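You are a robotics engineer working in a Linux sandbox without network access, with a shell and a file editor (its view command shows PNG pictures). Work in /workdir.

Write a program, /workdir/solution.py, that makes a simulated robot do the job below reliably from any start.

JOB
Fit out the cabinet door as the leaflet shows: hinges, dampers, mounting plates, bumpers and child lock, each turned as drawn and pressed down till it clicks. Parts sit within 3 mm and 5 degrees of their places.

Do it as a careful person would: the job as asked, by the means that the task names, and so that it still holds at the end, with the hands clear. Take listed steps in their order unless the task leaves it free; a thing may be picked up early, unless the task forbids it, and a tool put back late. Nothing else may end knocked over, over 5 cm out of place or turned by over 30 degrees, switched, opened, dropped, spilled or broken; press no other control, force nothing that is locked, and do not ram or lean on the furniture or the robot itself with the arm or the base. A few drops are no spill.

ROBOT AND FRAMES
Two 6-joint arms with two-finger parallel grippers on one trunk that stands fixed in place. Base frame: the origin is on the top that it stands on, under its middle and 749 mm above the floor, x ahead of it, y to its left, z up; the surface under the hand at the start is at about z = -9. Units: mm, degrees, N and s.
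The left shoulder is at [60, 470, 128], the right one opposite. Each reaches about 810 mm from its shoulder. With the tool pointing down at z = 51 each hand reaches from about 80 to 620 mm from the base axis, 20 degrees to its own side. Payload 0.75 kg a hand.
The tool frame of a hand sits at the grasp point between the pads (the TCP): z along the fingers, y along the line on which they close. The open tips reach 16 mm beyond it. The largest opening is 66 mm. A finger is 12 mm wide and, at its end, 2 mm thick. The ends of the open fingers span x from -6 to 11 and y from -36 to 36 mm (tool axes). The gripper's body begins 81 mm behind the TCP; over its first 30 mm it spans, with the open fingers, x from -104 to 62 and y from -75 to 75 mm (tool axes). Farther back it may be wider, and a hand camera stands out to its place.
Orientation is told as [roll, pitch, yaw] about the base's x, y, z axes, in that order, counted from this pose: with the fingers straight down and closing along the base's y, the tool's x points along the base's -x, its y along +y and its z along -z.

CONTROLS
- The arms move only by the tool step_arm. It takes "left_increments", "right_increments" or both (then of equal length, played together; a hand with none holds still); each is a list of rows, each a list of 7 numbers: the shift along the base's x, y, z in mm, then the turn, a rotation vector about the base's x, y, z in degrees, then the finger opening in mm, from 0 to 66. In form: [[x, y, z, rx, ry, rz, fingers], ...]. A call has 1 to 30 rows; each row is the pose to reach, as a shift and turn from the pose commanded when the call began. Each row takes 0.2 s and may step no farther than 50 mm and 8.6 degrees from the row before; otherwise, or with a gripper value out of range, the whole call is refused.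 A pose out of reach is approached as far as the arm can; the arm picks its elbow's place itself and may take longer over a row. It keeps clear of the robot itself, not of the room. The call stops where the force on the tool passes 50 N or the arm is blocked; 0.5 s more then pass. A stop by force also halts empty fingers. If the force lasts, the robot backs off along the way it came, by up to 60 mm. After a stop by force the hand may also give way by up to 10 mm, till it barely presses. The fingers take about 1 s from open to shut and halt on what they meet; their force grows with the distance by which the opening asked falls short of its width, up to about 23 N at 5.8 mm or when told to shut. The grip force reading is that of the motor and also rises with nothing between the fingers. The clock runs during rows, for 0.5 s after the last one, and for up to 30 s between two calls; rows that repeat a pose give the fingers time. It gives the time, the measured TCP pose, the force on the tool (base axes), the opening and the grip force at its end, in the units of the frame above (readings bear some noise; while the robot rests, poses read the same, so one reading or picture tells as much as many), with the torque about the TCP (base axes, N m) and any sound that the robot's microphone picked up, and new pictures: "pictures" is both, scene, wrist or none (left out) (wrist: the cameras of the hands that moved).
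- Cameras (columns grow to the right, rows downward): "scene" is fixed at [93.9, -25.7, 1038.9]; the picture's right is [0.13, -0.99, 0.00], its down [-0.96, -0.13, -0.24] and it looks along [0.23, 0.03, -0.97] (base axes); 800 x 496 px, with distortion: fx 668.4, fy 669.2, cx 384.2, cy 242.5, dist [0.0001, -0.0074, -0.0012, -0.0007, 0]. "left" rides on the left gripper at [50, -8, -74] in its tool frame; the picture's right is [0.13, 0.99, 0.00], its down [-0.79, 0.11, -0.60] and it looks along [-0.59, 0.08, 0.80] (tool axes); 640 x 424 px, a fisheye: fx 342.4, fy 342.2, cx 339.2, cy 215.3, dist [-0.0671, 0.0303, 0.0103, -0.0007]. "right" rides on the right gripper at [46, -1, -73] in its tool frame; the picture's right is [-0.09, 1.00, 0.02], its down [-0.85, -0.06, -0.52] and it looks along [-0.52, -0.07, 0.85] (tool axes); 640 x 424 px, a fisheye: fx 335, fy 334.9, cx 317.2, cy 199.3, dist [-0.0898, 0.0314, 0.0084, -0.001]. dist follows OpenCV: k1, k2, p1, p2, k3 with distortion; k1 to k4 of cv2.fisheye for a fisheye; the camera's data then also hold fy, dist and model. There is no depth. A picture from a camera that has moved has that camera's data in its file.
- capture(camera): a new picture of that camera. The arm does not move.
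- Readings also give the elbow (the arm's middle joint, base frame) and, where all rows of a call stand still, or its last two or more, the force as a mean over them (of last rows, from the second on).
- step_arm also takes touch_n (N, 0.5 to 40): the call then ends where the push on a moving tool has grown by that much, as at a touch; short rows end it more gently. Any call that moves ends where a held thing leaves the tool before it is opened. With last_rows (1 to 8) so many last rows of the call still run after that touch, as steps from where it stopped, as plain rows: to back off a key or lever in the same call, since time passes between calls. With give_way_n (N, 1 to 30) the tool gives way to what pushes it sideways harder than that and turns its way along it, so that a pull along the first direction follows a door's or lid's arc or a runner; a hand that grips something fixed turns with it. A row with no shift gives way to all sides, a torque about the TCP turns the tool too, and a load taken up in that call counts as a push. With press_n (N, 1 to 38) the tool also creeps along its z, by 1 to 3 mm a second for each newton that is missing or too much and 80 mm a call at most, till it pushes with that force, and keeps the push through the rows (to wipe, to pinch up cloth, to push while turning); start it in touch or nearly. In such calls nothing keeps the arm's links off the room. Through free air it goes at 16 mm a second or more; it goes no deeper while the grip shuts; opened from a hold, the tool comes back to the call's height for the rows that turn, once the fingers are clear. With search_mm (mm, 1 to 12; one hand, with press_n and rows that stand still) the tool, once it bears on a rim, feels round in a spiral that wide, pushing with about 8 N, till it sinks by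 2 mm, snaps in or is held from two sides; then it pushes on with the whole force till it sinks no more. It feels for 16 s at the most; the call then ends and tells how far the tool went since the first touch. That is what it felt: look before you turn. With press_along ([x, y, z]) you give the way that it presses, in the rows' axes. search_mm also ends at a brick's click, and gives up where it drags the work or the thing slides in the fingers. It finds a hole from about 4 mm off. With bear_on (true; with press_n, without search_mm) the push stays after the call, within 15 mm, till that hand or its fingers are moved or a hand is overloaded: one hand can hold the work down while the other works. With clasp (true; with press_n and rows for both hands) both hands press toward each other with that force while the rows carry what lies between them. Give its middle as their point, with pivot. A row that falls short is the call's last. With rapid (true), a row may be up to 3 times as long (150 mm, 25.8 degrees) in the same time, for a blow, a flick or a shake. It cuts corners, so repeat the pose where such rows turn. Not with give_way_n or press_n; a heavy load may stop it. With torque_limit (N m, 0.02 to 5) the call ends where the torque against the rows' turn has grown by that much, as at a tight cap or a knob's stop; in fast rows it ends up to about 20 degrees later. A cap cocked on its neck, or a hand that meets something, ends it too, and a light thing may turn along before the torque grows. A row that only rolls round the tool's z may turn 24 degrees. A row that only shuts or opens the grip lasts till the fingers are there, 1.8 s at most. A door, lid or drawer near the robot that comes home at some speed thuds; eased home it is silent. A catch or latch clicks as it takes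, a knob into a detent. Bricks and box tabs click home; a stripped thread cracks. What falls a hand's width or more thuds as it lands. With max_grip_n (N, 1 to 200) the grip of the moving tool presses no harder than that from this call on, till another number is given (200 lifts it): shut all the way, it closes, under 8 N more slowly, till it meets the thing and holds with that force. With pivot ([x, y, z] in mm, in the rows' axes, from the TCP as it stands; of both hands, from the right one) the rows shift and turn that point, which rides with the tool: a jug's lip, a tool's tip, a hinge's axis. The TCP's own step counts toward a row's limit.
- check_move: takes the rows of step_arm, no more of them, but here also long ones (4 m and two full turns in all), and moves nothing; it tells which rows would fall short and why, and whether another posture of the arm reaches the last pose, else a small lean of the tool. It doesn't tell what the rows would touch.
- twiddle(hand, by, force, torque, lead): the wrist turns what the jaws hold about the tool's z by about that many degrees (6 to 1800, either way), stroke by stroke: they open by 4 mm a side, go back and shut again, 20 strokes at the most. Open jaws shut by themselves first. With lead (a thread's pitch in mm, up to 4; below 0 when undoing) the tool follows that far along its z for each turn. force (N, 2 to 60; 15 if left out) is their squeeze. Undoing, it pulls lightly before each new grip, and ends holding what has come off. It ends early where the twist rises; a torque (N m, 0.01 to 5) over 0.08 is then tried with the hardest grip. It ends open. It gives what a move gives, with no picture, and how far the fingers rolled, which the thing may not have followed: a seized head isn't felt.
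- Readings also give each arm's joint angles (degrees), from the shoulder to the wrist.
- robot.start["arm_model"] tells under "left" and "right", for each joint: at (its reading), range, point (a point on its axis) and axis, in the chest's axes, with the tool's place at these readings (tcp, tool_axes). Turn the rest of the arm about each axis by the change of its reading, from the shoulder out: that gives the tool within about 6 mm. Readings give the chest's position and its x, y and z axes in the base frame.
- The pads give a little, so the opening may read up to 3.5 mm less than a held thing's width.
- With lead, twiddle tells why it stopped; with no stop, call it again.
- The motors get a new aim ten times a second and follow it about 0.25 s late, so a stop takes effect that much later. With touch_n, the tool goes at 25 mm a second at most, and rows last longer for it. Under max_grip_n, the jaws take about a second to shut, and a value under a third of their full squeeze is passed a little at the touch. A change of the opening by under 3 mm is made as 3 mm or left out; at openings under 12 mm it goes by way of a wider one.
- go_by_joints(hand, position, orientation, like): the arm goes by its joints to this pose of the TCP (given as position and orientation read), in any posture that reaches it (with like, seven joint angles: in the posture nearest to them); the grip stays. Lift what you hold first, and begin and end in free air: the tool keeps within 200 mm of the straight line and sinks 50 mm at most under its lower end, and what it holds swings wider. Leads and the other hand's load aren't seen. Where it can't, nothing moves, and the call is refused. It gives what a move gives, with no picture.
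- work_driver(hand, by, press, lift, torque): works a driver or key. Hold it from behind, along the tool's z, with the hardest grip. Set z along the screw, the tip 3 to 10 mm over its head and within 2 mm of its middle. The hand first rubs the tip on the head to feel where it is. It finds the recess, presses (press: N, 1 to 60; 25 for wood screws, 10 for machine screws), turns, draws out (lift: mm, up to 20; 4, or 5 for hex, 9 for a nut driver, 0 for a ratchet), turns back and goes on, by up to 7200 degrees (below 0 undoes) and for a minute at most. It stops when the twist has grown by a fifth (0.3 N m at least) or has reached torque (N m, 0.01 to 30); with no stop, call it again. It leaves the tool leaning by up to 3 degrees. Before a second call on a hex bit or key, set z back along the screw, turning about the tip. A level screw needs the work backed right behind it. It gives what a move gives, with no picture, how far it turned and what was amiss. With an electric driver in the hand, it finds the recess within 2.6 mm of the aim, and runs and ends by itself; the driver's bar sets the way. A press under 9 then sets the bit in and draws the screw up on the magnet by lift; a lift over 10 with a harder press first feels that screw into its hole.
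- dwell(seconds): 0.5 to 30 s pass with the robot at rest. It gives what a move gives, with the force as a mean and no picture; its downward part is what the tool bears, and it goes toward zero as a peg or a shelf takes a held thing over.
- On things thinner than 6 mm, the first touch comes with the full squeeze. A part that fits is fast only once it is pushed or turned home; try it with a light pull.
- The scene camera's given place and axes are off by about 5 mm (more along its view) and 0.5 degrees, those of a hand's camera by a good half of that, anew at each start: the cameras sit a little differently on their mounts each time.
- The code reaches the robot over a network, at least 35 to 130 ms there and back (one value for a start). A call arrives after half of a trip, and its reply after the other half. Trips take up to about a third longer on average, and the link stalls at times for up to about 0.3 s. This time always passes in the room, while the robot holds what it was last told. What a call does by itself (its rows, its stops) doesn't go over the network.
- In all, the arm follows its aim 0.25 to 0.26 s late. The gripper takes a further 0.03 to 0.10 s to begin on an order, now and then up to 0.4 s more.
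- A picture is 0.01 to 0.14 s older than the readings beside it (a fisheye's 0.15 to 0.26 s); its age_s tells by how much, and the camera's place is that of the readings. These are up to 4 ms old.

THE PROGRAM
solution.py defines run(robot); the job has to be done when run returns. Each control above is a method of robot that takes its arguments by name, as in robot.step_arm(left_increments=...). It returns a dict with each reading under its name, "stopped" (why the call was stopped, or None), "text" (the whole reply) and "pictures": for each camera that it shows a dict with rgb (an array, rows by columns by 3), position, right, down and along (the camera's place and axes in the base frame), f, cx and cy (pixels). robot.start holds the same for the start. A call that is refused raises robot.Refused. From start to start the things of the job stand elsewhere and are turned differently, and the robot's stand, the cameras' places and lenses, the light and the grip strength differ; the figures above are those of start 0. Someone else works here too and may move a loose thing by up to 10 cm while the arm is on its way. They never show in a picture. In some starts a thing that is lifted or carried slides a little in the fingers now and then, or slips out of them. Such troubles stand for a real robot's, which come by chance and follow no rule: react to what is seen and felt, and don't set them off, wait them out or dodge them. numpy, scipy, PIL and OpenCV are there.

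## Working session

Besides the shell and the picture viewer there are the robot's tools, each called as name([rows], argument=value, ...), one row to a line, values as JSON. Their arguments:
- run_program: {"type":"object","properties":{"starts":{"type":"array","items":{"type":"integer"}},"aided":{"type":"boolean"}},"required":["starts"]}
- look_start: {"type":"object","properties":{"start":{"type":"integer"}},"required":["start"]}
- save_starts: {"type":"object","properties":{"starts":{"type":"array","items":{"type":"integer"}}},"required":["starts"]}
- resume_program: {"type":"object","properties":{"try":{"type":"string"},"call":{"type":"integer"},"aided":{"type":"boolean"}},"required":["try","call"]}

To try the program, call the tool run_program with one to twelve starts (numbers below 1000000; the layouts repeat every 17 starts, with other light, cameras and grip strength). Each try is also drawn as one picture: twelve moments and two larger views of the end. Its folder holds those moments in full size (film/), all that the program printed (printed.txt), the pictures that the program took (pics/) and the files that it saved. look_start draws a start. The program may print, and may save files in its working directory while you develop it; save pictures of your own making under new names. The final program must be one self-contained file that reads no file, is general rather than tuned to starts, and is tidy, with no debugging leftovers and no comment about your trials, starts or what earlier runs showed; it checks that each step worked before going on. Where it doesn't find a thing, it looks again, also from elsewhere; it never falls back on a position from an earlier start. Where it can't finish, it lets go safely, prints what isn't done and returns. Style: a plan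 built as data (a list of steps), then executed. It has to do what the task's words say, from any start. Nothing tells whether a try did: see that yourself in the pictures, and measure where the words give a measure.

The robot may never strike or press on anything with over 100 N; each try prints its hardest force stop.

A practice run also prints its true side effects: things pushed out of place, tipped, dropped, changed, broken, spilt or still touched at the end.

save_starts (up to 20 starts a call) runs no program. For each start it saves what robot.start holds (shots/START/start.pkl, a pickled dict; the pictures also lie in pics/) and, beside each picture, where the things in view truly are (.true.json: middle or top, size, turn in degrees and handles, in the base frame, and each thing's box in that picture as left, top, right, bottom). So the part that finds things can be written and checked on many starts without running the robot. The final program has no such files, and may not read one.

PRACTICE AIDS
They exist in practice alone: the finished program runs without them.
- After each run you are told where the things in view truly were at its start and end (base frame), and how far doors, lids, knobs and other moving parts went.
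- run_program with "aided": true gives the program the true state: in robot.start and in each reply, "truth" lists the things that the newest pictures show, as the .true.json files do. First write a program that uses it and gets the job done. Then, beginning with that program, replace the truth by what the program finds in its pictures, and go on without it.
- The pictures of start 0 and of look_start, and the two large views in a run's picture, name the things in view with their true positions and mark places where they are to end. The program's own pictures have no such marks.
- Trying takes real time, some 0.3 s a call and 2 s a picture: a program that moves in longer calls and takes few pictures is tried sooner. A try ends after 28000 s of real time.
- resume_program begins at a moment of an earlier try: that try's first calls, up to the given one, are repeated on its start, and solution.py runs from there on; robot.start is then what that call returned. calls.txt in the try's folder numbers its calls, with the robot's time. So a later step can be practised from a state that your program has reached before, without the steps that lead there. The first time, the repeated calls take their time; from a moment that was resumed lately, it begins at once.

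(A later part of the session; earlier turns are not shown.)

```bash
cd /workdir && cat src/72_calibrate.py src/74_survey.py
```

```text
# ---------------------------------------------------------------- finding the door and calibrating on it

def fit_mount(calibration, views):
    """Corrects a hand camera's place on its bracket by where it sees the open fingers."""
    side, shape = views[0].side, Shape(fingers(views[0].gap))
    shape.lengths[shape.points[:, 2] < -38] = 0
    views = [view.varied(camera=calibration.brackets[side], screens=[]) for view in views]
    best = Fit(np.eye(4))
    for spacing in (5, 8):
        for shift in itertools.product(range(-1, 2), range(-1, 2), range(-2, 3)):
            fit = fit_shape(shape, pose(None, np.multiply(shift, spacing)), views, stiffness(5, 0.3), (20, 12, 6, 3, 2), np.eye(4))
            best = max(best, fit, key=lambda fit: fit.score)
        if best.score > 0.78:
            break
    calibration.mounts[side] = inverse(best.pose) @ calibration.brackets[side]


def door_guesses(world, view):
    """Poses that the door may have, by each blue patch of its label's size."""
    red, _, blue = np.log(view.smooth + 8).transpose(2, 0, 1)
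    blueness = cv2.GaussianBlur(blue - red, (0, 0), 1.5)
    mask = cv2.morphologyEx(blueness, cv2.MORPH_TOPHAT, np.ones((71, 71))) > 0.3
    mask = cv2.morphologyEx((mask & (blueness > 0.1)).astype(np.uint8), cv2.MORPH_CLOSE, np.ones((5, 5)))
    for outline in cv2.findContours(mask, cv2.RETR_EXTERNAL, cv2.CHAIN_APPROX_NONE)[0]:
        points = view.on_plane(outline[:, 0], world.table + 16)[:, :2].astype(np.float32)
        centre, size, yaw = cv2.minAreaRect(points)
        if 52 < max(size) < 92 and 16 < min(size) < 36 and cv2.contourArea(points) > 0.65 * size[0] * size[1]:
            for flip in (0, 180):
                yield pose(turn(Z, yaw + flip + 90 * (size[1] > size[0])), (*centre, world.table)) @ pose(None, 2 * Y)


def spot_door(world, view):
    """The door's fit in one picture, from its label alone."""
    fits = [Fit(np.eye(4))]
    for T in door_guesses(world, view):
        for depth in (-0.08, 0, 0.08):
            guess = shifted(T, depth * (T[:3, 3] - view.eye))
            fits.append(fit_shape(world.shapes["door"], guess, [view], stiffness(25, 5), (24, 16, 10, 6, 3, 2), T))
    return max(fits, key=lambda fit: fit.support)


def viewpoint(world, arm, target, distance, yaw, lean=0.0, roll=0.0, row=18.0):
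    """The tool's pose to look at a target; yaw counts from the arm's own direction, row from the fingers'."""
    outward = target - arm.linkage.shoulder
    rotation = turn(Z, np.degrees(np.arctan2(outward[1], outward[0]))) @ turn(Y, -lean) @ turn(X, roll) @ turn(Z, yaw) @ TOOL_DOWN
    aim = world.calibration.mount(arm.side)[:3, 3] + distance * turn(Y, -row)[:, 2]
    return pose(rotation, target - rotation @ aim)


def resight(world, view):
    """Improves the calibration with each slab that shows well in a view."""
    for name, slab in world.slabs.items():
        views = [world.screened(view, slab)]
        if Trace(slab.shape, slab.pose, views[0], 2).weights.sum() > 60:
            fit = fit_shape(slab.shape, slab.pose, views, stiffness((1, 1, 0.2), (0.05, 0.05, 0.15)), (8, 5, 3))
            fit = fit_shape(slab.shape, fit.pose, views, stiffness(6, 1.5), (2, 2))
            if fit.score > 0.5:
                world.sight(view, name, fit)


def calibrate(world, arm):
    """Finds the door and learns the arm's errors by looking at it from many postures."""
    stances = [(300, 0, 10, 0), (250, 80, 0, 0), (270, 100, 30, 20), (230, 20, 25, 30),
               (340, -20, 35, 0), (230, -30, 20, -30), (270, -110, 30, -15), (250, -75, 0, 0)]
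    views = []

    def look(target, distance, yaw, lean, roll):
        for share in np.linspace(0, 1, 11):
            q = arm.solve(viewpoint(world, arm, target + share * 120 * X, distance, yaw, lean, (1 - share) * roll))
            q = world.aloft(arm, arm.raised(q, 0), world.CRUISE + 15)
            if world.clearance(placed(world.cloud(arm), arm.pose_at(q))) >= 25:
                break
        world.travel(arm, q)
        views.append(world.look(arm))
        return views[-1]

    places = [(320, 20, 0), (220, 0, 0), (420, 0, 0), (320, -200 * SIDES[arm.side], 0)]
    for target in [world.door.centre] + places if world.door else places:
        view = look(target, *stances[0])
        fit_mount(world.calibration, views)
        fit = spot_door(world, world.posed(view))
        if fit.score > 0.6 and fit.support > 80:
            break
    else:
        raise Trouble("the door is not to be seen")
    name = world.name_of(world.door) if world.door else world.add_slab("door", fit.pose)
    for stance in stances[1:]:
        look(fit.pose[:3, 3], *stance)
    fit_mount(world.calibration, views)
    for view in map(world.posed, views):
        door = world.door
        guess = swung(door.shape, door.pose, view)
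        fits = [spot_door(world, view), fit_shape(door.shape, guess, [view], stiffness(10, 3), (12, 8, 5, 3, 2))]
        fit = max((fit for fit in fits if apart(fit.pose, door.pose)[1] < 20), key=lambda fit: fit.support, default=None)
        if fit and fit.score > 0.55:
            world.sight(view, name, fit)
    return views


def verify_calibration(world, views):
    """Checks that the door shows where it should in nearly all of each arm's views, as the fingers do."""
    for side in SIDES:
        fits = [fit_shape(world.door.shape, world.door.pose, [view], stiffness(0.3, 0.1), (3, 2)) for view in views if view.side == side]
        say("verify", *("%.2f" % fit.score for fit in fits))  #D
        if sum(fit.score > 0.5 for fit in fits) < 7 or abs(world.calibration[side + " mount"]).max() > 1.2:
            raise Trouble(f"the door's pictures from the {side} hand do not agree")


def overflight(world, arm):
    """Pictures from above of all of the table that the arm reaches, from other places with each survey."""
    swing, twist = ((0, 0), (8, 50), (-8, -50))[len(world.surveys) % 3]
    rings = [(520, (70, 48, 26)), (425, (-6, 16, 38, 59, 80)), (320, (82, 54, 26, -2)), (215, (-22, 12, 46, 80))]
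    views = []
    if arm.load is None:
        arm.opening = 66.0
    for radius, bearings in rings:
        for bearing in bearings:
            facing = turn(Z, (bearing + swing) * SIDES[arm.side])
            place = np.r_[(arm.linkage.shoulder + radius * facing[:, 0])[:2], world.table + 200]
            T = pose(facing @ turn(Y, 6) @ turn(Z, twist) @ TOOL_DOWN, place)
            if world.clearance(placed(world.cloud(arm), T)) >= 25:
                world.travel(arm, arm.raised(arm.solve(T), 0))
                views.append(world.look(arm))
    return views


# ---------------------------------------------------------------- finding the boards and the leaflet

class Chart:
    """A grid over the table; its rows run along y and its columns along x."""

    CELL = 2.0

    def __init__(self, low=(0, -660), high=(660, 660)):
        self.places = np.stack(np.meshgrid(*(np.arange(a, b, self.CELL) for a, b in zip(low, high))), -1)

    def points(self, heights):
        return np.dstack([self.places, heights * np.ones(self.places.shape[:2])])

    def over(self, thing, margin):
        """The cells on a thing's footprint."""
        local = apply(inverse(thing.pose), self.points(thing.centre[2])) - thing.shape.centre
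        return (abs(local) - thing.shape.half).max(2) < margin

    def edges(self, views, plane, feature=np.array):
        """The edges that the views agree on in the xy plane of a pose, as vectors of twice their normal's angle."""
        points, total, count = apply(plane, self.points(0)), 0, 0.5
        for view in views:
            seen = view.sees(points.reshape(-1, 3)).reshape(*points.shape[:2], 1)
            image = feature(np.log(view.colours(view.project(points)) + 8))
            slope = np.atleast_3d(cv2.Sobel(image, -1, 1, 0) + 1j * cv2.Sobel(image, -1, 0, 1))
            doubled = (slope ** 2).mean(2) / ((abs(slope) ** 2).mean(2) + 0.05)
            total, count = total + seen * np.dstack([doubled.real, doubled.imag]), count + seen
        return (total / count).astype(np.float32)

    def match(self, edges, points, tangents, yaws):
        """The place and yaw at which an outline agrees best with the edges, and how well."""
        half = int(np.linalg.norm(points[:, :2], axis=1).max() / self.CELL) + 2
        padded, results = np.pad(edges, ((half, half), (half, half), (0, 0))), []
        for yaw in yaws:
            cells = ((points @ turn(Z, yaw).T)[:, :2] / self.CELL).round().astype(int) + half
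            doubled = 2 * (np.arctan2(tangents[:, 1], tangents[:, 0]) + np.radians(yaw + 90))
            template = np.zeros((2 * half + 1, 2 * half + 1, 2), np.float32)
            template[cells[:, 1], cells[:, 0]] = np.c_[np.cos(doubled), np.sin(doubled)] / len(points)
            _, merit, _, (column, row) = cv2.minMaxLoc(cv2.matchTemplate(padded, template, cv2.TM_CCORR))
            results.append((merit, pose(turn(Z, yaw), (*self.places[row, column], 0))))
        return max(results, key=lambda result: result[0])


def find_leaflet(world, views):
    """The leaflet as a wedge that leans back from the long edge between paper and table, and ends at its side edges."""
    chart = Chart((world.door.centre[0], -400), (720, 400))
    edges = chart.edges(views, pose(None, (world.table + 1) * Z), lambda image: image[..., 2] - image[..., 0])
    edges[chart.over(world.door, 8)] = 0
    line = np.arange(-195, 196, 3.0)[:, None] * Y
    T = shifted(chart.match(edges, line, np.tile(Y, (len(line), 1)), np.arange(-25, 25, 0.5))[1], world.table * Z)
    sheet = Chart((10, -290), (200, 290))
    sides = -cv2.blur(sheet.edges(views, T @ pose(turn(Y, -55)))[..., 0].mean(1), (1, 3)).ravel()
    pairs = itertools.combinations(zip(sheet.places[:, 0, 1], sides), 2)
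    _, low, high = max((a + b, low, high) for (low, a), (high, b) in pairs if 375 < high - low < 430)
    wedge = Solid([(x, y, z) for y in (low - 7, high + 7) for x, z in ((-4, 0), (220, 0), (175, 270), (220, 270))], "white")
    return Thing("leaflet", Shape([wedge], spacing=500), T)


def find_boards(world, views):
    """Adds the boards that show in the views and are not known yet."""
    chart, shape, top = Chart(), world.shapes[BOARDS[0]], BOARD_TOP * world.scale
    edges = chart.edges(views, pose(None, (world.table + top) * Z))
    rim = (abs(shape.points[:, 2] - top) < 0.1) & ~shape.flat
    while kinds := set(BOARDS) - {slab.kind for slab in world.slabs.values()}:
        for slab in world.slabs.values():
            edges[chart.over(slab, 4)] = 0
        _, T = chart.match(edges, shape.points[rim], shape.tangents[rim], np.arange(0, 180, 1.5))
        T = shifted(T, world.table * Z)
        near = best_views(views, apply(T, shape.corners), 8)
        fits = {(kind, flip): fit_shape(world.shapes[kind], T @ pose(turn(Z, flip)), near, stiffness((5, 5, 1), (0.2, 0.2, 3)), (6, 3, 2))
                for kind in sorted(kinds) for flip in (0, 180)}
        (kind, _), fit = max(fits.items(), key=lambda item: item[1].score)
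        if fit.score < 0.45:
            return
        world.add_slab(kind, fit.pose)


def locate(world, slab, views):
    """A slab's fit near its last place, or None if the views show too little of that."""
    shape, level = slab.shape, stiffness((5, 5, 0.02), (0.01, 0.01, 2))
    views = [world.screened(view, slab) for view in best_views(views, apply(slab.pose, shape.cloud[::9, :3]), 6)]
    still = fit_shape(shape, slab.pose, views, stiffness((1, 1, 0.02), (0.01, 0.01, 0.3)), (4, 3, 2))
    if still.support - still.merit < 12:
        return None
    fits = [fit_shape(shape, slab.pose, views, level, (14, 8, 4, 2))]
    if fits[0].score < 0.68:
        chart = Chart(slab.centre[:2] - shape.radius - 120, slab.centre[:2] + shape.radius + 120)
        top = (DOOR_TOP if slab.kind == "door" else BOARD_TOP) * world.scale
        rim = abs(shape.points[:, 2] - top) < 0.1
        edges = chart.edges(views, pose(None, (world.table + top) * Z))
        for other in set(world.slabs.values()) - {slab}:
            edges[chart.over(other, 3)] = 0
        _, T = chart.match(edges, shape.points[rim], shape.tangents[rim], heading(slab.pose) + np.arange(-45, 46, 1.5))
        fits.append(fit_shape(shape, shifted(T, world.table * Z), views, level, (10, 6, 3, 2)))
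    best = max(fits, key=lambda fit: fit.merit)
    note(slab.kind[0] + " %.2f/%d" % (still.score, still.merit))  #D
    return best if best.score > 0.55 and best.merit > max(1.2 * still.merit, 0) + 8 else still


def watch(world, views):
    """Follows the slabs' small shifts; a slab that has been moved farther calls for a new survey."""
    for slab in world.slabs.values():
        if fit := locate(world, slab, views):
            way = np.linalg.norm(apply(fit.pose, slab.shape.corners) - apply(slab.pose, slab.shape.corners), axis=1).max()
            note("%.1f" % way)  #D
            if fit.score > 0.55 and fit.merit > 15:
                world.shift(slab, fit.pose)
            if fit.score < 0.27 or way > 8:
                world.stale = True
                raise Trouble(f"the {slab.kind} has been moved")


def best_views(views, points, count):
    """The views that show most of the points from nearest by."""
    merits = [view.sees(points).mean() / np.linalg.norm(view.eye - points.mean(0)) ** 2 for view in views]
    return [views[i] for i in np.argsort(merits)[::-1][:count] if merits[i] > 0]
```

```bash
cd /workdir && cat src/76_parts.py
```

```text
# ---------------------------------------------------------------- finding the parts

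def plain_pixels(world, view):
    """The pixels in which only a bare, level face should show."""
    rays = view.rays(np.mgrid[:view.rgb.shape[0]:2, :view.rgb.shape[1]:2][::-1].reshape(2, -1).T)
    depths = (world.table - view.eye[2]) / np.minimum(rays[:, 2], -1e-3)
    plain = rays[:, 2] < -0.6
    for thing in world.things:
        back = inverse(thing.pose)
        depth, material = thing.shape.cast(apply(back, view.eye), rays @ back[:3, :3].T)
        bare = np.isin(material, ("white", "wood")) & (thing in world.slabs.values())
        plain, depths = plain & (bare | (depth > depths)), np.minimum(depth, depths)
    points = view.eye + rays * depths[:, None]
    heights = points[:, 2].reshape(view.rgb[::2, ::2].shape[:2])
    level = cv2.morphologyEx(heights, cv2.MORPH_GRADIENT, np.ones((3, 3))) < 0.2
    plain = (plain & view.sees(points)).reshape(heights.shape) & level
    return cv2.erode(plain.astype(np.float32), np.ones((3, 3)))


def oddness(world, views, chart):
    """How much detail all the views show on each cell of a face that should be bare."""
    points = chart.points(world.floor(chart.places) + 6).reshape(-1, 3)
    total, count = np.zeros((2, len(points)))
    for view in views:
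        image, plain = np.log(view.smooth[::2, ::2] + 10), plain_pixels(world, view)
        image = np.dstack([2.5 * image - 1.5 * image.mean(2, keepdims=True), np.ones_like(plain)]) * plain[..., None]
        fine, broad = (cv2.GaussianBlur(image, (0, 0), sigma) + 1e-6 for sigma in (0.8, 2.5))
        detail = np.minimum(np.linalg.norm(fine / fine[..., 3:] - broad / broad[..., 3:], axis=2), 0.5)
        maps = cv2.GaussianBlur(np.dstack([detail * plain, plain]), (0, 0), 2.5)
        index = np.flatnonzero(unit(view.eye - points)[:, 2] > 0.65)
        index = index[world.screened(view).sees(points[index])]
        column, row = (view.project(points[index]) / 2).round().astype(int).T
        detail, share = maps[row, column].T
        weight = share * (250 / np.linalg.norm(view.eye - points[index], axis=1)) ** 4
        total[index] += weight * np.log(0.01 + detail / (share + 1e-3))
        count[index] += weight
    usual = np.median(total[count > 0.3] / count[count > 0.3])
    on_robot = (points[:, 0] < 180) & (abs(points[:, 1]) > 350)
    odd = (np.maximum(total - usual * count, 0) / (count + 0.15) * ~on_robot).reshape(chart.places.shape[:2])
    return cv2.morphologyEx(odd, cv2.MORPH_TOPHAT, np.ones((31, 31)))


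def odd_spots(world, chart, odd, radius):
    """Places within reach where something of that radius stands out, and the larger holes; each with its oddness."""
    size = round(1.4 * radius / chart.CELL)
    ring = cv2.circle(np.zeros((2 * size + 1, 2 * size + 1), np.uint8), (size, size), size, 1)
    odd = cv2.GaussianBlur(odd, (0, 0), 0.3 * (radius - 6) / chart.CELL)
    merits = odd - 0.7 * cv2.dilate(odd, ring)
    reach = np.min([np.linalg.norm(chart.places - arm.linkage.shoulder[:2], axis=2) for arm in world.arms], axis=0)
    peaks = (odd == cv2.dilate(odd, np.ones((11, 11)))) & (merits > 0.15) & (reach < 680) & (abs(chart.places) < (645, 590)).all(2)
    spots = sorted(zip(merits[peaks], chart.places[peaks]), key=lambda spot: -spot[0])[:16]
    spots += [(0.5, apply(slab.pose, hole.centre)[:2])
              for slab in world.slabs.values() for hole in slab.shape.holes if hole.radius > 9.8 * world.scale]
    return [(merit, np.r_[place, world.floor(place) + 6]) for merit, place in spots]


RESTS = {
    "hinge": [Z, (0, 0.94, -0.33), (0, 1, 0.05), (0, -0.98, 0.19), (0.77, -0.64, 0), (-0.77, -0.64, 0)],
    "damper": [Z, Y, X, -X, -Z, (0, -0.95, 0.3)],
    "plate": [Z, Y, (0, -0.79, -0.61), (0, -0.91, 0.41)],
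    "bumper": [Z, Y, -Z, (0, 0.8, 0.6)],
    "lock": [Z, Y, -Y, X, -X, (0.87, 0, -0.5), (-0.87, 0, -0.5), (0, -0.92, -0.38)],
}


def all_round(count):
    """Directions spread evenly over a sphere."""
    z, yaw = np.linspace(1 - 1 / count, 1 / count - 1, count), 2.4 * np.arange(count)
    return np.c_[np.sqrt(1 - z * z) * np.cos(yaw), np.sqrt(1 - z * z) * np.sin(yaw), z]


def leanings(kind):
    """The upward directions of a part that leans on something."""
    return [turn(X, degrees)[2] for degrees in range(18, 180, 18)] if kind == "bumper" else all_round(70)


def resting(up):
    """The shortest rotation that brings this direction of a part to the top."""
    return turn(X, 180) if up[2] < -0.999 else turn(unit(np.cross(up, Z)), angle(np.array(up), Z))


class Patch:
    """The edges around a place in one view, by direction, for trying outlines at many shifts at once."""

    BINS = 8

    def __init__(self, view, centre, radius, shifts):
        self.view, self.middle = view, view.project(centre)
        self.step = 1.2 * view.focal[0] / np.linalg.norm(centre - view.eye)
        moves = ((view.project(centre + shifts) - self.middle) / self.step).round().astype(int)
        reach, self.half = abs(moves).max(), round(1.3 * radius) + 4
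        self.moves, size = moves + reach, self.half + reach
        pixels = self.middle + self.step * np.mgrid[-size:size + 1, -size:size + 1].T
        dx, dy = ((view.colours(pixels + way) - view.colours(pixels - way)) / 2 for way in 1.2 * np.eye(2))
        floor = 0.035 * view.colours(pixels).mean(2) + view.grain
        ways = np.arange(self.BINS) * np.pi / self.BINS
        energy = np.array([((np.cos(way) * dx + np.sin(way) * dy) ** 2).sum(2) for way in ways], np.float32)
        strength = energy / (energy + floor.astype(np.float32) ** 2 + 4 * np.roll(energy, self.BINS // 2, axis=0))
        strength = np.array([(layer + cv2.dilate(layer, np.ones((3, 3)))) / 2 for layer in strength])
        self.windows = np.lib.stride_tricks.sliding_window_view(strength, (2 * reach + 1,) * 2, (1, 2))

    def merits(self, shape, T):
        """How well the shape's edges agree with the picture's at each shift."""
        trace = Trace(shape, T, self.view, 0)
        cells = ((trace.pixels - self.middle) / self.step).round().astype(int) + self.half
        column, row = np.clip(cells, 0, self.windows.shape[1] - 1).T
        way = (np.arctan2(*trace.normals.T[::-1]) / np.pi * self.BINS).round().astype(int) % self.BINS
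        total = np.tensordot(trace.weights.astype(np.float32), self.windows[way, row, column], 1)
        return total[self.moves[:, 1], self.moves[:, 0]] - 0.45 * trace.weights.sum()


def pose_guesses(world, kind, spot, views, ups):
    """Poses of a part near a spot with one of these directions upward, likeliest first."""
    shape = world.shapes[kind]
    radius = 8 + shape.radius / 2
    across = np.arange(-radius, radius + 1, 1.5)
    places = np.array([p for p in itertools.product(across, across) if np.hypot(*p) <= radius])
    floors = world.floor(spot[:2] + places)
    base = world.floor(spot[:2])
    heights = np.arange(max(floors.min() - 12, world.table), floors.max() + 7, 3)
    shifts = np.array([(*place, height - base) for height in heights for place in places])
    patches = [Patch(view.varied(screens=view.screens[:1]), np.r_[spot[:2], base + shape.half.min()], shape.radius, shifts)
               for view in views]
    guesses = []
    for up in ups:
        for yaw in range(0, 1 if kind == "bumper" and abs(up[2]) == 1 else 360, 15):
            rotation = turn(Z, yaw) @ resting(up)
            T = pose(rotation, np.r_[(spot - rotation @ shape.centre)[:2], base - (shape.corners @ rotation[2]).min()])
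            merits = sum(patch.merits(shape, T) for patch in patches)
            guesses.append((merits.max(), shifted(T, shifts[merits.argmax()])))
    return [T for _, T in sorted(guesses, key=lambda guess: -guess[0])]


def without_rims(world, view):
    """The view with the rims of the slabs' holes blanked, which could pass for round parts."""
    mask = view.field.astype(np.uint8)
    for slab in world.slabs.values():
        for hole in slab.shape.holes:
            for ring in (hole.points[:, 2] > hole.centre[2], hole.points[:, 2] < hole.centre[2]):
                pixels = view.project(apply(slab.pose, hole.points[ring])).round().astype(np.int32)
                cv2.polylines(mask, [cv2.convexHull(pixels)], True, 0, 4)
    return view.varied(field=mask > 0)


def plausible(world, shape, T):
    """Whether a part so placed rests on something and is inside nothing."""
    gaps = world.gaps(placed(shape.cloud, T))
    cores = np.array([(*solid.centre, 0) for solid in shape.solids])
    return gaps.min() < 2.5 and np.mean(gaps < -2) < 0.08 and np.mean(world.gaps(placed(cores, T)) < -0.5) < 0.3 + 0.4 / len(cores)


def recognise(world, kind, spot, views, ups, hints=()):
    """The best fit of such a part near a spot, from the likeliest poses and from those hinted at."""
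    shape, best = world.shapes[kind], Fit(pose(None, spot))
    around = spot + np.array(list(itertools.product((-9, 9), (-9, 9), (0, 12))))
    views = [without_rims(world, view) for view in best_views([world.screened(view) for view in views], around, 4)]
    if len(views) > 1:
        count, reaches = (8, (6, 4, 2)) if len(ups) < 10 else (20, (14, 9, 6, 4, 2))
        for T in [*hints, *pose_guesses(world, kind, spot, views, ups)[:count]]:
            fit = fit_shape(shape, T, views, stiffness(3, 10, pose(None, shape.centre)), reaches)
            if fit.merit + fit.evidence > best.merit + best.evidence and plausible(world, shape, fit.pose):
                best = fit
    return best


def close_views(world, spot, height):
    """Pictures of a spot from all round, from other sides each time, with the hand at least that high over the table."""
    arm = world.nearest_arm(spot)
    if arm.load is None:
        arm.opening = 66.0
    cloud, postures = world.cloud(arm), []
    around = spot + np.array(list(itertools.product((-6, 0, 6), (-6, 0, 6), (0,))))
    for yaw in ((-130, -45, 45, 130), (-155, -75, 10, 95), (-95, -10, 75, 155))[len(world.searches(spot)) % 3]:
        choices = []
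        for twist, lean, roll in itertools.product((0, -25, 25), (0, -15, 15, 35), (0, -15, 15)):
            for distance in (165, 190, 215, 245, 280):
                T = viewpoint(world, arm, spot, distance, yaw + twist, lean, roll, 26 if arm.load is None else 10)
                eye, q = apply(T, world.calibration.mount(arm.side)[:3, 3]), arm.solve(T)
                hand = placed(cloud, T)
                if arm.linkage.margin(q) > 1 and hand[:, 2].min() > world.table + height and world.clearance(hand) > 22:
                    hidden = np.any([thing.hides(around, eye) for thing in world.things], axis=0).mean()
                    slant = abs(angle(eye - spot, Z) - 27)
                    choices.append((distance + 120 * hidden + 1.5 * slant + 0.4 * np.abs([twist, lean, roll]).sum(), q))
                    break
        postures += [q for _, q in sorted(choices, key=lambda choice: choice[0])[:1]]
    views = []
    for q in sorted(postures, key=lambda q: q[5] * -np.sign(arm.joints[5])):
        world.travel(arm, q)
        views.append(world.look(arm))
    return views


def find_parts(world, views):
    """Adds the lacking parts that the views show plainly; returns the doubtful spots with their promise."""
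    chart, doubts = Chart(), []
    for kind in world.lacking():
        for odd, spot in odd_spots(world, chart, oddness(world, views, chart), world.shapes[kind].radius):
            if kind in world.lacking():
                fit = recognise(world, kind, spot, views, RESTS[kind])
                part = Thing(kind, world.shapes[kind], fit.pose)
                if fit.merit > 12 and kind != "bumper" and not world.searches(part.centre):
                    world.parts.append(part)
                else:
                    remoteness = max(min(slab.gaps(np.array([(*spot, 0)]), 400)[0] for slab in world.slabs.values()) - 100, 0)
                    letdown = sum(1.5 if hint else 5 for hint in world.searches(spot))
                    doubts.append((min(fit.evidence, 12) + 8 * odd - remoteness / 40 - letdown, kind, spot))
    return doubts


def examine(world, spot, former=None):
    """Looks closely at a spot and returns the part that is there: the one that was thought to be, or a lacking one."""
    views = close_views(world, spot, 110 if {"hinge", "plate"} & set(world.lacking()) else 55)
    watch(world, views)
    kinds, hints, fits = world.lacking(), [], []
    if former:
        world.parts.remove(former)
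        kinds, hints = [former.kind], [former.pose]
    for ups in (RESTS.get, leanings):
        fits += [(kind, recognise(world, kind, spot, views, ups(kind), hints)) for kind in kinds]
        kind, fit = max(fits, key=lambda item: item[1].merit + item[1].evidence)
        if fit.score > 0.5 and fit.merit >= 6:
            break
    say("examine", spot.round(), kind, len(views), len(fits), "%.2f/%d/%d" % (fit.score, fit.merit, fit.evidence), "up", fit.pose[2, :3], *(["off", degs(offset_of(fit.pose, former.pose))] if former else []))  #D
    keep("examine", views, world, kind=kind, pose=fit.pose, spot=spot, hints=hints)  #D
    if fit.evidence < 6 or fit.score < (0.33 if kind == "bumper" else 0.41):
        world.searched.append((spot, fit.evidence > 2))
        return None
    world.parts.append(replace(former, pose=fit.pose) if former else Thing(kind, world.shapes[kind], fit.pose))
    return world.parts[-1]


def seek_parts(world, views):
    """Finds the lacking parts in views from above, with a closer look at the likeliest spots."""
    visited = []
    world.surveys.append(None)
    for _, kind, spot in sorted(find_parts(world, views), key=lambda doubt: -doubt[0]):
        known = visited + [part.centre for part in world.parts]
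        if kind in world.lacking() and len(visited) < 8 and all(np.linalg.norm((spot - other)[:2]) > 14 for other in known):
            visited.append(spot)
            examine(world, spot)
    world.surveys[-1] = world.lacking()
    say("lacking", world.lacking())  #D


def is_gone(world, part, views):
    """Whether the views show that a part is no longer where it was."""
    views = best_views([world.screened(view, part) for view in views], apply(part.pose, part.shape.cloud[::9, :3]), 4)
    return fit_shape(part.shape, part.pose, views, stiffness(1, 2), (3, 2)).merit < 0


def survey(world):
    """Looks over the whole table for what has been moved or lost."""
    views = [view for arm in world.arms for view in overflight(world, arm)]
    keep("survey", views, world)  #D
    for slab in world.slabs.values():
        if (fit := locate(world, slab, views)) and fit.score > 0.5:
            world.shift(slab, fit.pose)
    find_boards(world, views)
    world.parts = [part for part in world.parts if part.clicked or not is_gone(world, part, views)]
    world.stale = False
    seek_parts(world, views)
```

```bash
cd /workdir && cat src/80_planner.py
```

```text
# ---------------------------------------------------------------- choosing grasps and places to set parts down

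@dataclass
class Handling:
    """How a kind of part is handled, in its own frame and at nominal size."""
    depth: float        # how far it sinks into its seat
    top: tuple          # where it is pressed home
    aside: tuple        # a shift by which it comes down on the rim of its hole
    pinches: list       # closing axis, a point, how far the fingertips reach past it, width and cost
    stands: list        # upward direction and cost on a level face


HANDLING = {
    "hinge": Handling(11, (0, 9, 66), (4.5, 0, 0),
                      [(X, (0, 11, 46), 1, 17.8, 0), (X, (0, 11, 30), 1, 17.8, 0.2), (Y, (0, 12.65, 48), 1, 19.3, 4)],
                      [(Z, 0), ((0, 0.94, -0.33), 0.5), ((0, -0.98, 0.19), 0.5)]),
    "damper": Handling(7.4, (0, 0, 19.2), (0, -7, 0),
                       [(X, (0, 0, 9), 1, 23.8, 0), (Y, (0, 1.78, 13), 1, 21.45, 2), (Z, (0, 2, 5.9), 1, 26.6, 1)],
                       [(Z, 0.7), (Y, 0), ((0, -0.95, 0.3), 0), (-Y, 0.5), (X, 0), (-X, 0), (-Z, 0)]),
    "plate": Handling(44.3, (0, 0, 52), (4.5, -1.5, 0),
                      [(Y, (0, 0, 46), 1, 7.4, 0), (X, (0, 0, 46), 1, 10.7, 0.3),
                       (X, (0, 0, 14), 1, 10.7, 1), (X, (0, 5, 32.2), 3.5, 49.6, 2)],
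                      [(Y, 2), ((0, -0.79, -0.61), 2), ((0, -0.91, 0.41), 2), (Z, 5)]),
    "bumper": Handling(8, (0, 0, 9), (5, 0, 0),
                       [(X, (0, 0, 4.5), 1, 13.8, 0), (X, (0, 0, 2.5), 1, 13.8, 0.5),
                        (X, (0, 0, -4.5), 1, 4.9, 2), (Z, (0, 0, 0.5), 1, 17, 4)],
                       [(Y, 1), (-Z, 0), (Z, 20)]),
    "lock": Handling(10, (0, 0, 40), (4.5, 0, 0),
                     [(X, (0, 0, 8), 1, 46, 0), (Y, (0, 0, 7), 1, 26, 0)],
                     [(Y, 0), (-Y, 0), (X, 1.5), (-X, 1.5), (Z, 5)]),
}
PLAYS = {7.0: 0.0, 4.5: 0.3, 2.5: 1.0}  # room on each side of a part between the open fingers, and its cost
RETREAT = 32.0


@dataclass(eq=False)
class Grasp:
    pose: np.ndarray    # the tool in the part's frame
    width: float
    cost: float = 0.0
    rough: bool = False     # good enough to carry the part, but not to fit it


@dataclass(eq=False)
class Place:
    """A pose for a part; in a hole of a slab it has a depth."""
    pose: np.ndarray
    cost: float = 0.0
    depth: float = 0.0
    slab: Thing = None
    final: bool = False

    @property
    def release(self):
        """The pose from which the part finds the rest of the way by itself."""
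        return shifted(self.pose, (self.depth > 0) * (1 + self.depth / 7) * Z)

    def tracker(self):
        """A function that gives the pose, wherever its slab is seen later on."""
        if self.slab is None:
            return lambda: self.pose
        relative = inverse(self.slab.pose) @ self.pose
        return lambda: self.slab.pose @ relative


@dataclass
class Hold:
    """The hand of an arm on a part at one place."""
    arm: Arm
    grasp: Grasp
    place: Place
    opening: float
    cost: float

    @property
    def tool(self):
        return self.place.release @ self.grasp.pose


def backed(T, distance):
    return T @ pose(None, -distance * Z)


@functools.cache
def grasps(kind, scale):
    """The ways to pinch a part without touching it elsewhere."""
    cloud, result = nominal_shape(kind).cloud[:, :3] * scale, []
    for axis, point, reach, width, cost in HANDLING[kind].pinches:
        for closing, degrees in itertools.product((axis, -axis), range(0, 360, 10)):
            along = turn(axis, degrees) @ np.roll(axis, 1)
            T = pose(np.c_[np.cross(closing, along), closing, along], np.multiply(point, scale) + reach * along) @ pose(None, -TIP)
            swept = np.vstack([apply(inverse(backed(T, distance)), cloud) for distance in range(0, 30, 3)])
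            if finger_screen(round(width * scale + 4)).distance(swept).min() > 1:
                result.append(Grasp(T, width * scale, cost))
    return result


def rough_grasps(world, part):
    """For many attitudes of the hand, the pinch with the most room that holds a part just as it lies."""
    steps = np.arange(-part.shape.radius - 6, part.shape.radius + 6, 1.25)
    plane = np.dstack(np.meshgrid(steps, steps)) @ [X, Z]
    tips = hand_cloud(0)[hand_cloud(0)[:, 2] > -20] - np.r_[TIP, 0]
    result = []
    for yaw, roll, pitch in itertools.product(range(0, 360, 15), (-22, 0, 22), (-20, 0, 20)):
        T = inverse(part.pose) @ pose(turn(Z, yaw) @ turn(X, roll) @ turn(Y, pitch) @ TOOL_DOWN, part.centre)
        sides = [1e5 - part.shape.cast(eye, unit(apply(T, plane).reshape(-1, 3) - eye))[0] for eye in apply(T, [1e5 * Y, -1e5 * Y])]
        sides = np.maximum(sides, -99).reshape(2, *plane.shape[:2])
        front, back, thickness = (cv2.dilate(layer, np.ones((16, 7)), anchor=(3, 15)) for layer in (*sides, sum(sides)))
        width = front + back
        slope, skew = width - cv2.erode(width, np.ones((3, 3))), 1 - thickness / width
        costs = 2 + 1.5 * slope + 15 * skew + np.linalg.norm(plane, axis=2) / 20
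        cells = np.flatnonzero((width > 4) & (width < 54) & (slope < 1.6) & (skew < 0.2))
        options = []
        for cell in cells[::1 + len(cells) // 20]:
            middle = plane.reshape(-1, 3)[cell] + (front - back).flat[cell] / 2 * Y
            options.append(Grasp(T @ pose(None, middle - TIP), width.flat[cell], costs.flat[cell], True))
        if options:
            clouds = [placed(tips + np.sign(tips[:, 1:2]) * [0, g.width / 2 + 2.5, 0, 0], part.pose @ g.pose @ pose(None, TIP))
                      for g in options]
            room, play = (thing.gaps(np.vstack(clouds)).reshape(len(options), -1).min(1) for thing in (world, part))
            for option, mm in zip(options, play):
                option.cost += 2 * max(2 - mm, 0) ** 2
            result.append(options[np.argmin(tightness(room) + [g.cost for g in options])])
    return result


def variants(kind, place):
    """The place in all the turns that look the same."""
    turns = range(0, 360, 15) if kind == "bumper" else [0]
    return [replace(place, pose=place.pose @ pose(turn(Z, degrees))) for degrees in turns]


def free_spots(world):
    """Level, empty spots on the slabs and on the table between them and the arms, each with its free radius."""
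    chart = Chart((90, -540), (560, 540))
    heights = world.floor(chart.places)
    feet = [apply(slab.pose, slab.shape.corners) for slab in world.slabs.values()] + [arm.linkage.shoulder for arm in world.arms]
    bounds = ConvexHull(np.vstack(feet)[:, :2]).equations
    free = (chart.places @ bounds[:, :2].T + bounds[:, 2]).max(2) < 30
    free &= cv2.morphologyEx(heights, cv2.MORPH_GRADIENT, np.ones((3, 3))) < 0.5
    free &= (chart.places[..., 0] > 180) | (abs(chart.places[..., 1]) < 350)
    for thing in world.things:
        free &= ~chart.over(thing, 6) | (thing in world.slabs.values())
        for hole in thing.shape.holes:
            free &= np.linalg.norm(chart.places - apply(thing.pose, hole.centre)[:2], axis=2) > hole.radius - 5
    room = cv2.distanceTransform(np.pad(free, 1).astype(np.uint8), cv2.DIST_L2, 5)[1:-1, 1:-1] * chart.CELL
    merits, spots = np.minimum(room, 55) - np.linalg.norm(chart.places - world.door.centre[:2], axis=2) / 100, []
    while len(spots) < 16 and merits.max() > 22:
        cell = np.unravel_index(merits.argmax(), merits.shape)
        spots.append((np.r_[chart.places[cell], heights[cell]], room[cell]))
        merits[np.linalg.norm(chart.places - chart.places[cell], axis=2) < 95] = 0
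    return spots


def resting_places(world, kind, stands):
    """Where a part can be set down to be taken anew: on a free spot, or in its holder on a board."""
    shape, handling, places = world.shapes[kind], HANDLING[kind], []
    for (spot, room), (up, cost), yaw in itertools.product(free_spots(world), stands, range(0, 360, 30)):
        if room > shape.radius + 5:
            rotation = turn(Z, yaw) @ resting(up)
            T = pose(rotation, np.r_[(spot - rotation @ shape.centre)[:2], spot[2] - (shape.corners @ rotation[2]).min()])
            places.append(Place(T, cost + 20 / (room - shape.radius) + abs(spot[1]) / 500))
    for board in world.slabs.values():
        for T in HOLDERS.get((board.kind, kind), []):
            T = board.pose @ pose(T[:3, :3], T[:3, 3] * world.scale)
            if all(part.gaps(placed(shape.cloud, T)).min() > 8 for part in world.parts):
                places += variants(kind, Place(T, 3, min(handling.depth, 12) * world.scale, board))
    return places


def posture_cost(arm, tools, depths):
    """The cost of each of these tool poses by its tilt and by how near to its limits the arm comes on the way."""
    lifted = tools + (depths + 20)[:, None, None] * np.outer(np.eye(4)[2], np.eye(4)[3])
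    margin = np.min([arm.linkage.margin(arm.solve(T)) for T in (tools, lifted, backed(tools, RETREAT))], axis=0)
    sight = unit(TIP - arm.calibration.mounts[arm.side][:3, 3])
    tilt, slant = (np.arccos(np.clip(-tools[:, 2, :3] @ way, -1, 1)) for way in (Z, sight))
    stretch = np.maximum(np.linalg.norm(tools[:, :2, 3] - arm.linkage.shoulder[:2], axis=1) - 600, 0) / 70
    costs = 1.2 * tilt ** 2 + np.where(depths > 0, 1, 0.3) * (slant ** 2 + 2 * tilt ** 12 + stretch ** 2) + 4 / (2 + abs(margin))
    return np.where(margin > 0.5, costs, np.inf)


def tightness(clearance):
    """The cost of passing a thing so closely."""
    return np.where(clearance > -1.2, np.maximum(2 - clearance / 2, 0) ** 2, np.inf)


def hand_room(world, gap, tools):
    """The least distance between the things and the hand at these poses."""
    least = world.clearance(np.vstack([placed(hand_cloud(round(gap)), T) for T in tools]))
    points = np.vstack([apply(thing.pose, thing.shape.cloud[:, :3]) for thing in world.things])
    points = np.vstack([apply(inverse(T), points) for T in tools])
    points = points[np.linalg.norm(points + 15 * Z, axis=1) < 45 + gap / 2]
    return min([least, *finger_screen(round(gap)).distance(points)])


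def rate(world, arm, grasp, place):
    """A hold's cost: the open hand comes and goes along its fingers, the shut one straight up and down."""
    T = place.release @ grasp.pose
    shut = hand_room(world, grasp.width, [shifted(T, height * Z) for height in (8, 20, 40, 70)])
    way = [T, backed(T, RETREAT / 2), *(shifted(backed(T, RETREAT), height * Z) for height in (0, 25, 55))]
    best = Hold(arm, grasp, place, 66, np.inf)
    for play, cost in PLAYS.items() if grasp.width else [(0, 0)]:
        if cost + tightness(shut) < best.cost:
            opening = min(grasp.width + 2 * play, 66)
            cost += tightness(min(shut, hand_room(world, opening, way)))
            best = min(best, Hold(arm, grasp, place, opening, cost), key=lambda hold: hold.cost)
    best.cost += 0.7 * sum(np.less(apart(T, failed), (15, 14)).all() for failed in world.failures) ** 2
    best.cost += grasp.cost / 2 + posture_cost(arm, T[None], np.array([place.depth]))[0]
    return best


def hopeful_costs(world, places, hands):
    """The least that each hand, an arm and a grasp, can cost at each place."""
    poses, depths = np.array([place.release for place in places]), np.array([place.depth for place in places])
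    floors = np.where([place.cost > 0 for place in places], world.floor(poses[:, :3, 3]), world.table)
    costs = np.full((len(places), len(hands)), np.inf)
    for column, (arm, grasp) in enumerate(hands):
        tools = poses @ grasp.pose
        rows, cloud = np.flatnonzero((tools[:, 2, 2] < -0.45) & ~(grasp.rough & (depths > 0))), hand_cloud(round(grasp.width + 5))
        if len(rows):
            lowest = (tools[rows, 2, :3] @ cloud[:, :3].T - cloud[:, 3]).min(1) + tools[rows, 2, 3]
            costs[rows, column] = posture_cost(arm, tools[rows], depths[rows]) + tightness(lowest - floors[rows]) + grasp.cost / 2
    return costs


def cheapest_moves(costs, tolls, starts, ends):
    """The cheapest chain of moves (row, column, row) from a start to an end; each stop on the way has a toll."""
    to_go = np.where(ends, 0, np.inf)
    for _ in range(7):
        onward = (costs + to_go[:, None]).min(0)
        to_go = np.where(ends, 0, (costs + onward).min(1) + tolls)
    row = (costs[:starts] + onward).min(1).argmin()
    moves = []
    while not ends[row] and (costs[row] + onward).min() < np.inf:
        column = (costs[row] + onward).argmin()
        moves.append((row, column, row := (costs[:, column] + to_go).argmin()))
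    return moves


def plan_moves(world, part, seat, extra=(), holder=None):
    """The moves, each a hold to take the part and one to set it down, that bring a part to its seat."""
    hands = [(arm, grasp) for arm in world.arms for grasp in (*grasps(part.kind, world.scale), *extra)]
    starts = variants(part.kind, Place(part.pose))
    places = starts + variants(part.kind, seat) + resting_places(world, part.kind, HANDLING[part.kind].stands)
    if holder:
        hands.append((holder, replace(holder.grasp, pose=inverse(part.pose))))
    costs, holds = hopeful_costs(world, places, hands), {}
    if holder:
        costs[:len(starts)] = np.inf
        costs[0, -1], holds[0, len(hands) - 1] = 0, None
    tolls = np.array([3 + place.cost if place.cost else np.inf for place in places])
    ends = np.array([place.final for place in places])
    while moves := cheapest_moves(costs, tolls, len(starts), ends):
        unrated = {(row, column) for start, column, end in moves for row in (start, end)} - set(holds)
        if not unrated:
            break
        for row, column in unrated:
            holds[row, column] = rate(world, *hands[column], places[row])
            costs[row, column] = holds[row, column].cost
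    return [(holds[start, column], holds[end, column]) for start, column, end in moves]


def plan_pick(world, part, seat):
    """The hold to take a part with, on its way to a seat."""
    with world.without(part):
        moves = plan_moves(world, part, seat)
        if not moves or moves[0][0].cost > 4:
            moves = plan_moves(world, part, seat, rough_grasps(world, part))
    if not moves:
        raise Trouble(f"there is no way to bring the {part.kind} to its seat")
    say("plan", describe(moves))  #D
    return moves[0][0]


def plan_release(world, arm, seat):
    """The hold to set an arm's load down with: in its seat, on the way there, or else as it hangs."""
    if moves := plan_moves(world, arm.load, seat, holder=arm):
        say("release", describe(moves))  #D
        return moves[0][1]
    grasp = replace(arm.grasp, pose=inverse(arm.load.pose), rough=True)
    stands = HANDLING[arm.load.kind].stands + [((arm.tool @ arm.load.pose)[2, :3], 25), (-grasp.pose[:3, 2], 30)]
    places = resting_places(world, arm.load.kind, stands)
    costs = hopeful_costs(world, places, [(arm, grasp)])[:, 0] + [place.cost for place in places]
    holds = (rate(world, arm, grasp, places[row]) for row in np.argsort(costs) if costs[row] < np.inf)
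    if hold := next((hold for hold in holds if hold.cost < np.inf), None):
        say("release anywhere", show(hold))  #D
        return hold
    raise Trouble(f"there is no place for the {arm.load.kind}")


def plan_press(world, part, seat):
    """The hold that sets the edge of the shut fingertips level on the top of a part."""
    top, holds = apply(seat.pose, np.multiply(HANDLING[part.kind].top, world.scale)), []
    with world.without(part):
        for arm, lean, swing, spin in itertools.product(world.arms, (0, 10, 20, 30, 38), range(-90, 91, 30), (-90, 90)):
            x, y, _ = top - arm.linkage.shoulder
            rotation = turn(Z, np.degrees(np.arctan2(y, x)) + swing) @ turn(Y, -lean) @ turn(Z, spin) @ TOOL_DOWN
            edge = TIP - 1.7 * np.sign(rotation[2, 1].round(3)) * Y
            T = pose(rotation, top - rotation @ edge)
            if arm.linkage.margin(arm.solve(T)) > 0:
                holds.append(rate(world, arm, Grasp(inverse(seat.pose) @ T, 0, lean / 15), replace(seat, depth=0)))
    best = min(holds, key=lambda hold: hold.cost, default=None)
    if best is None or best.cost == np.inf:
        raise Trouble(f"the {part.kind} is out of reach")
    return best
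```

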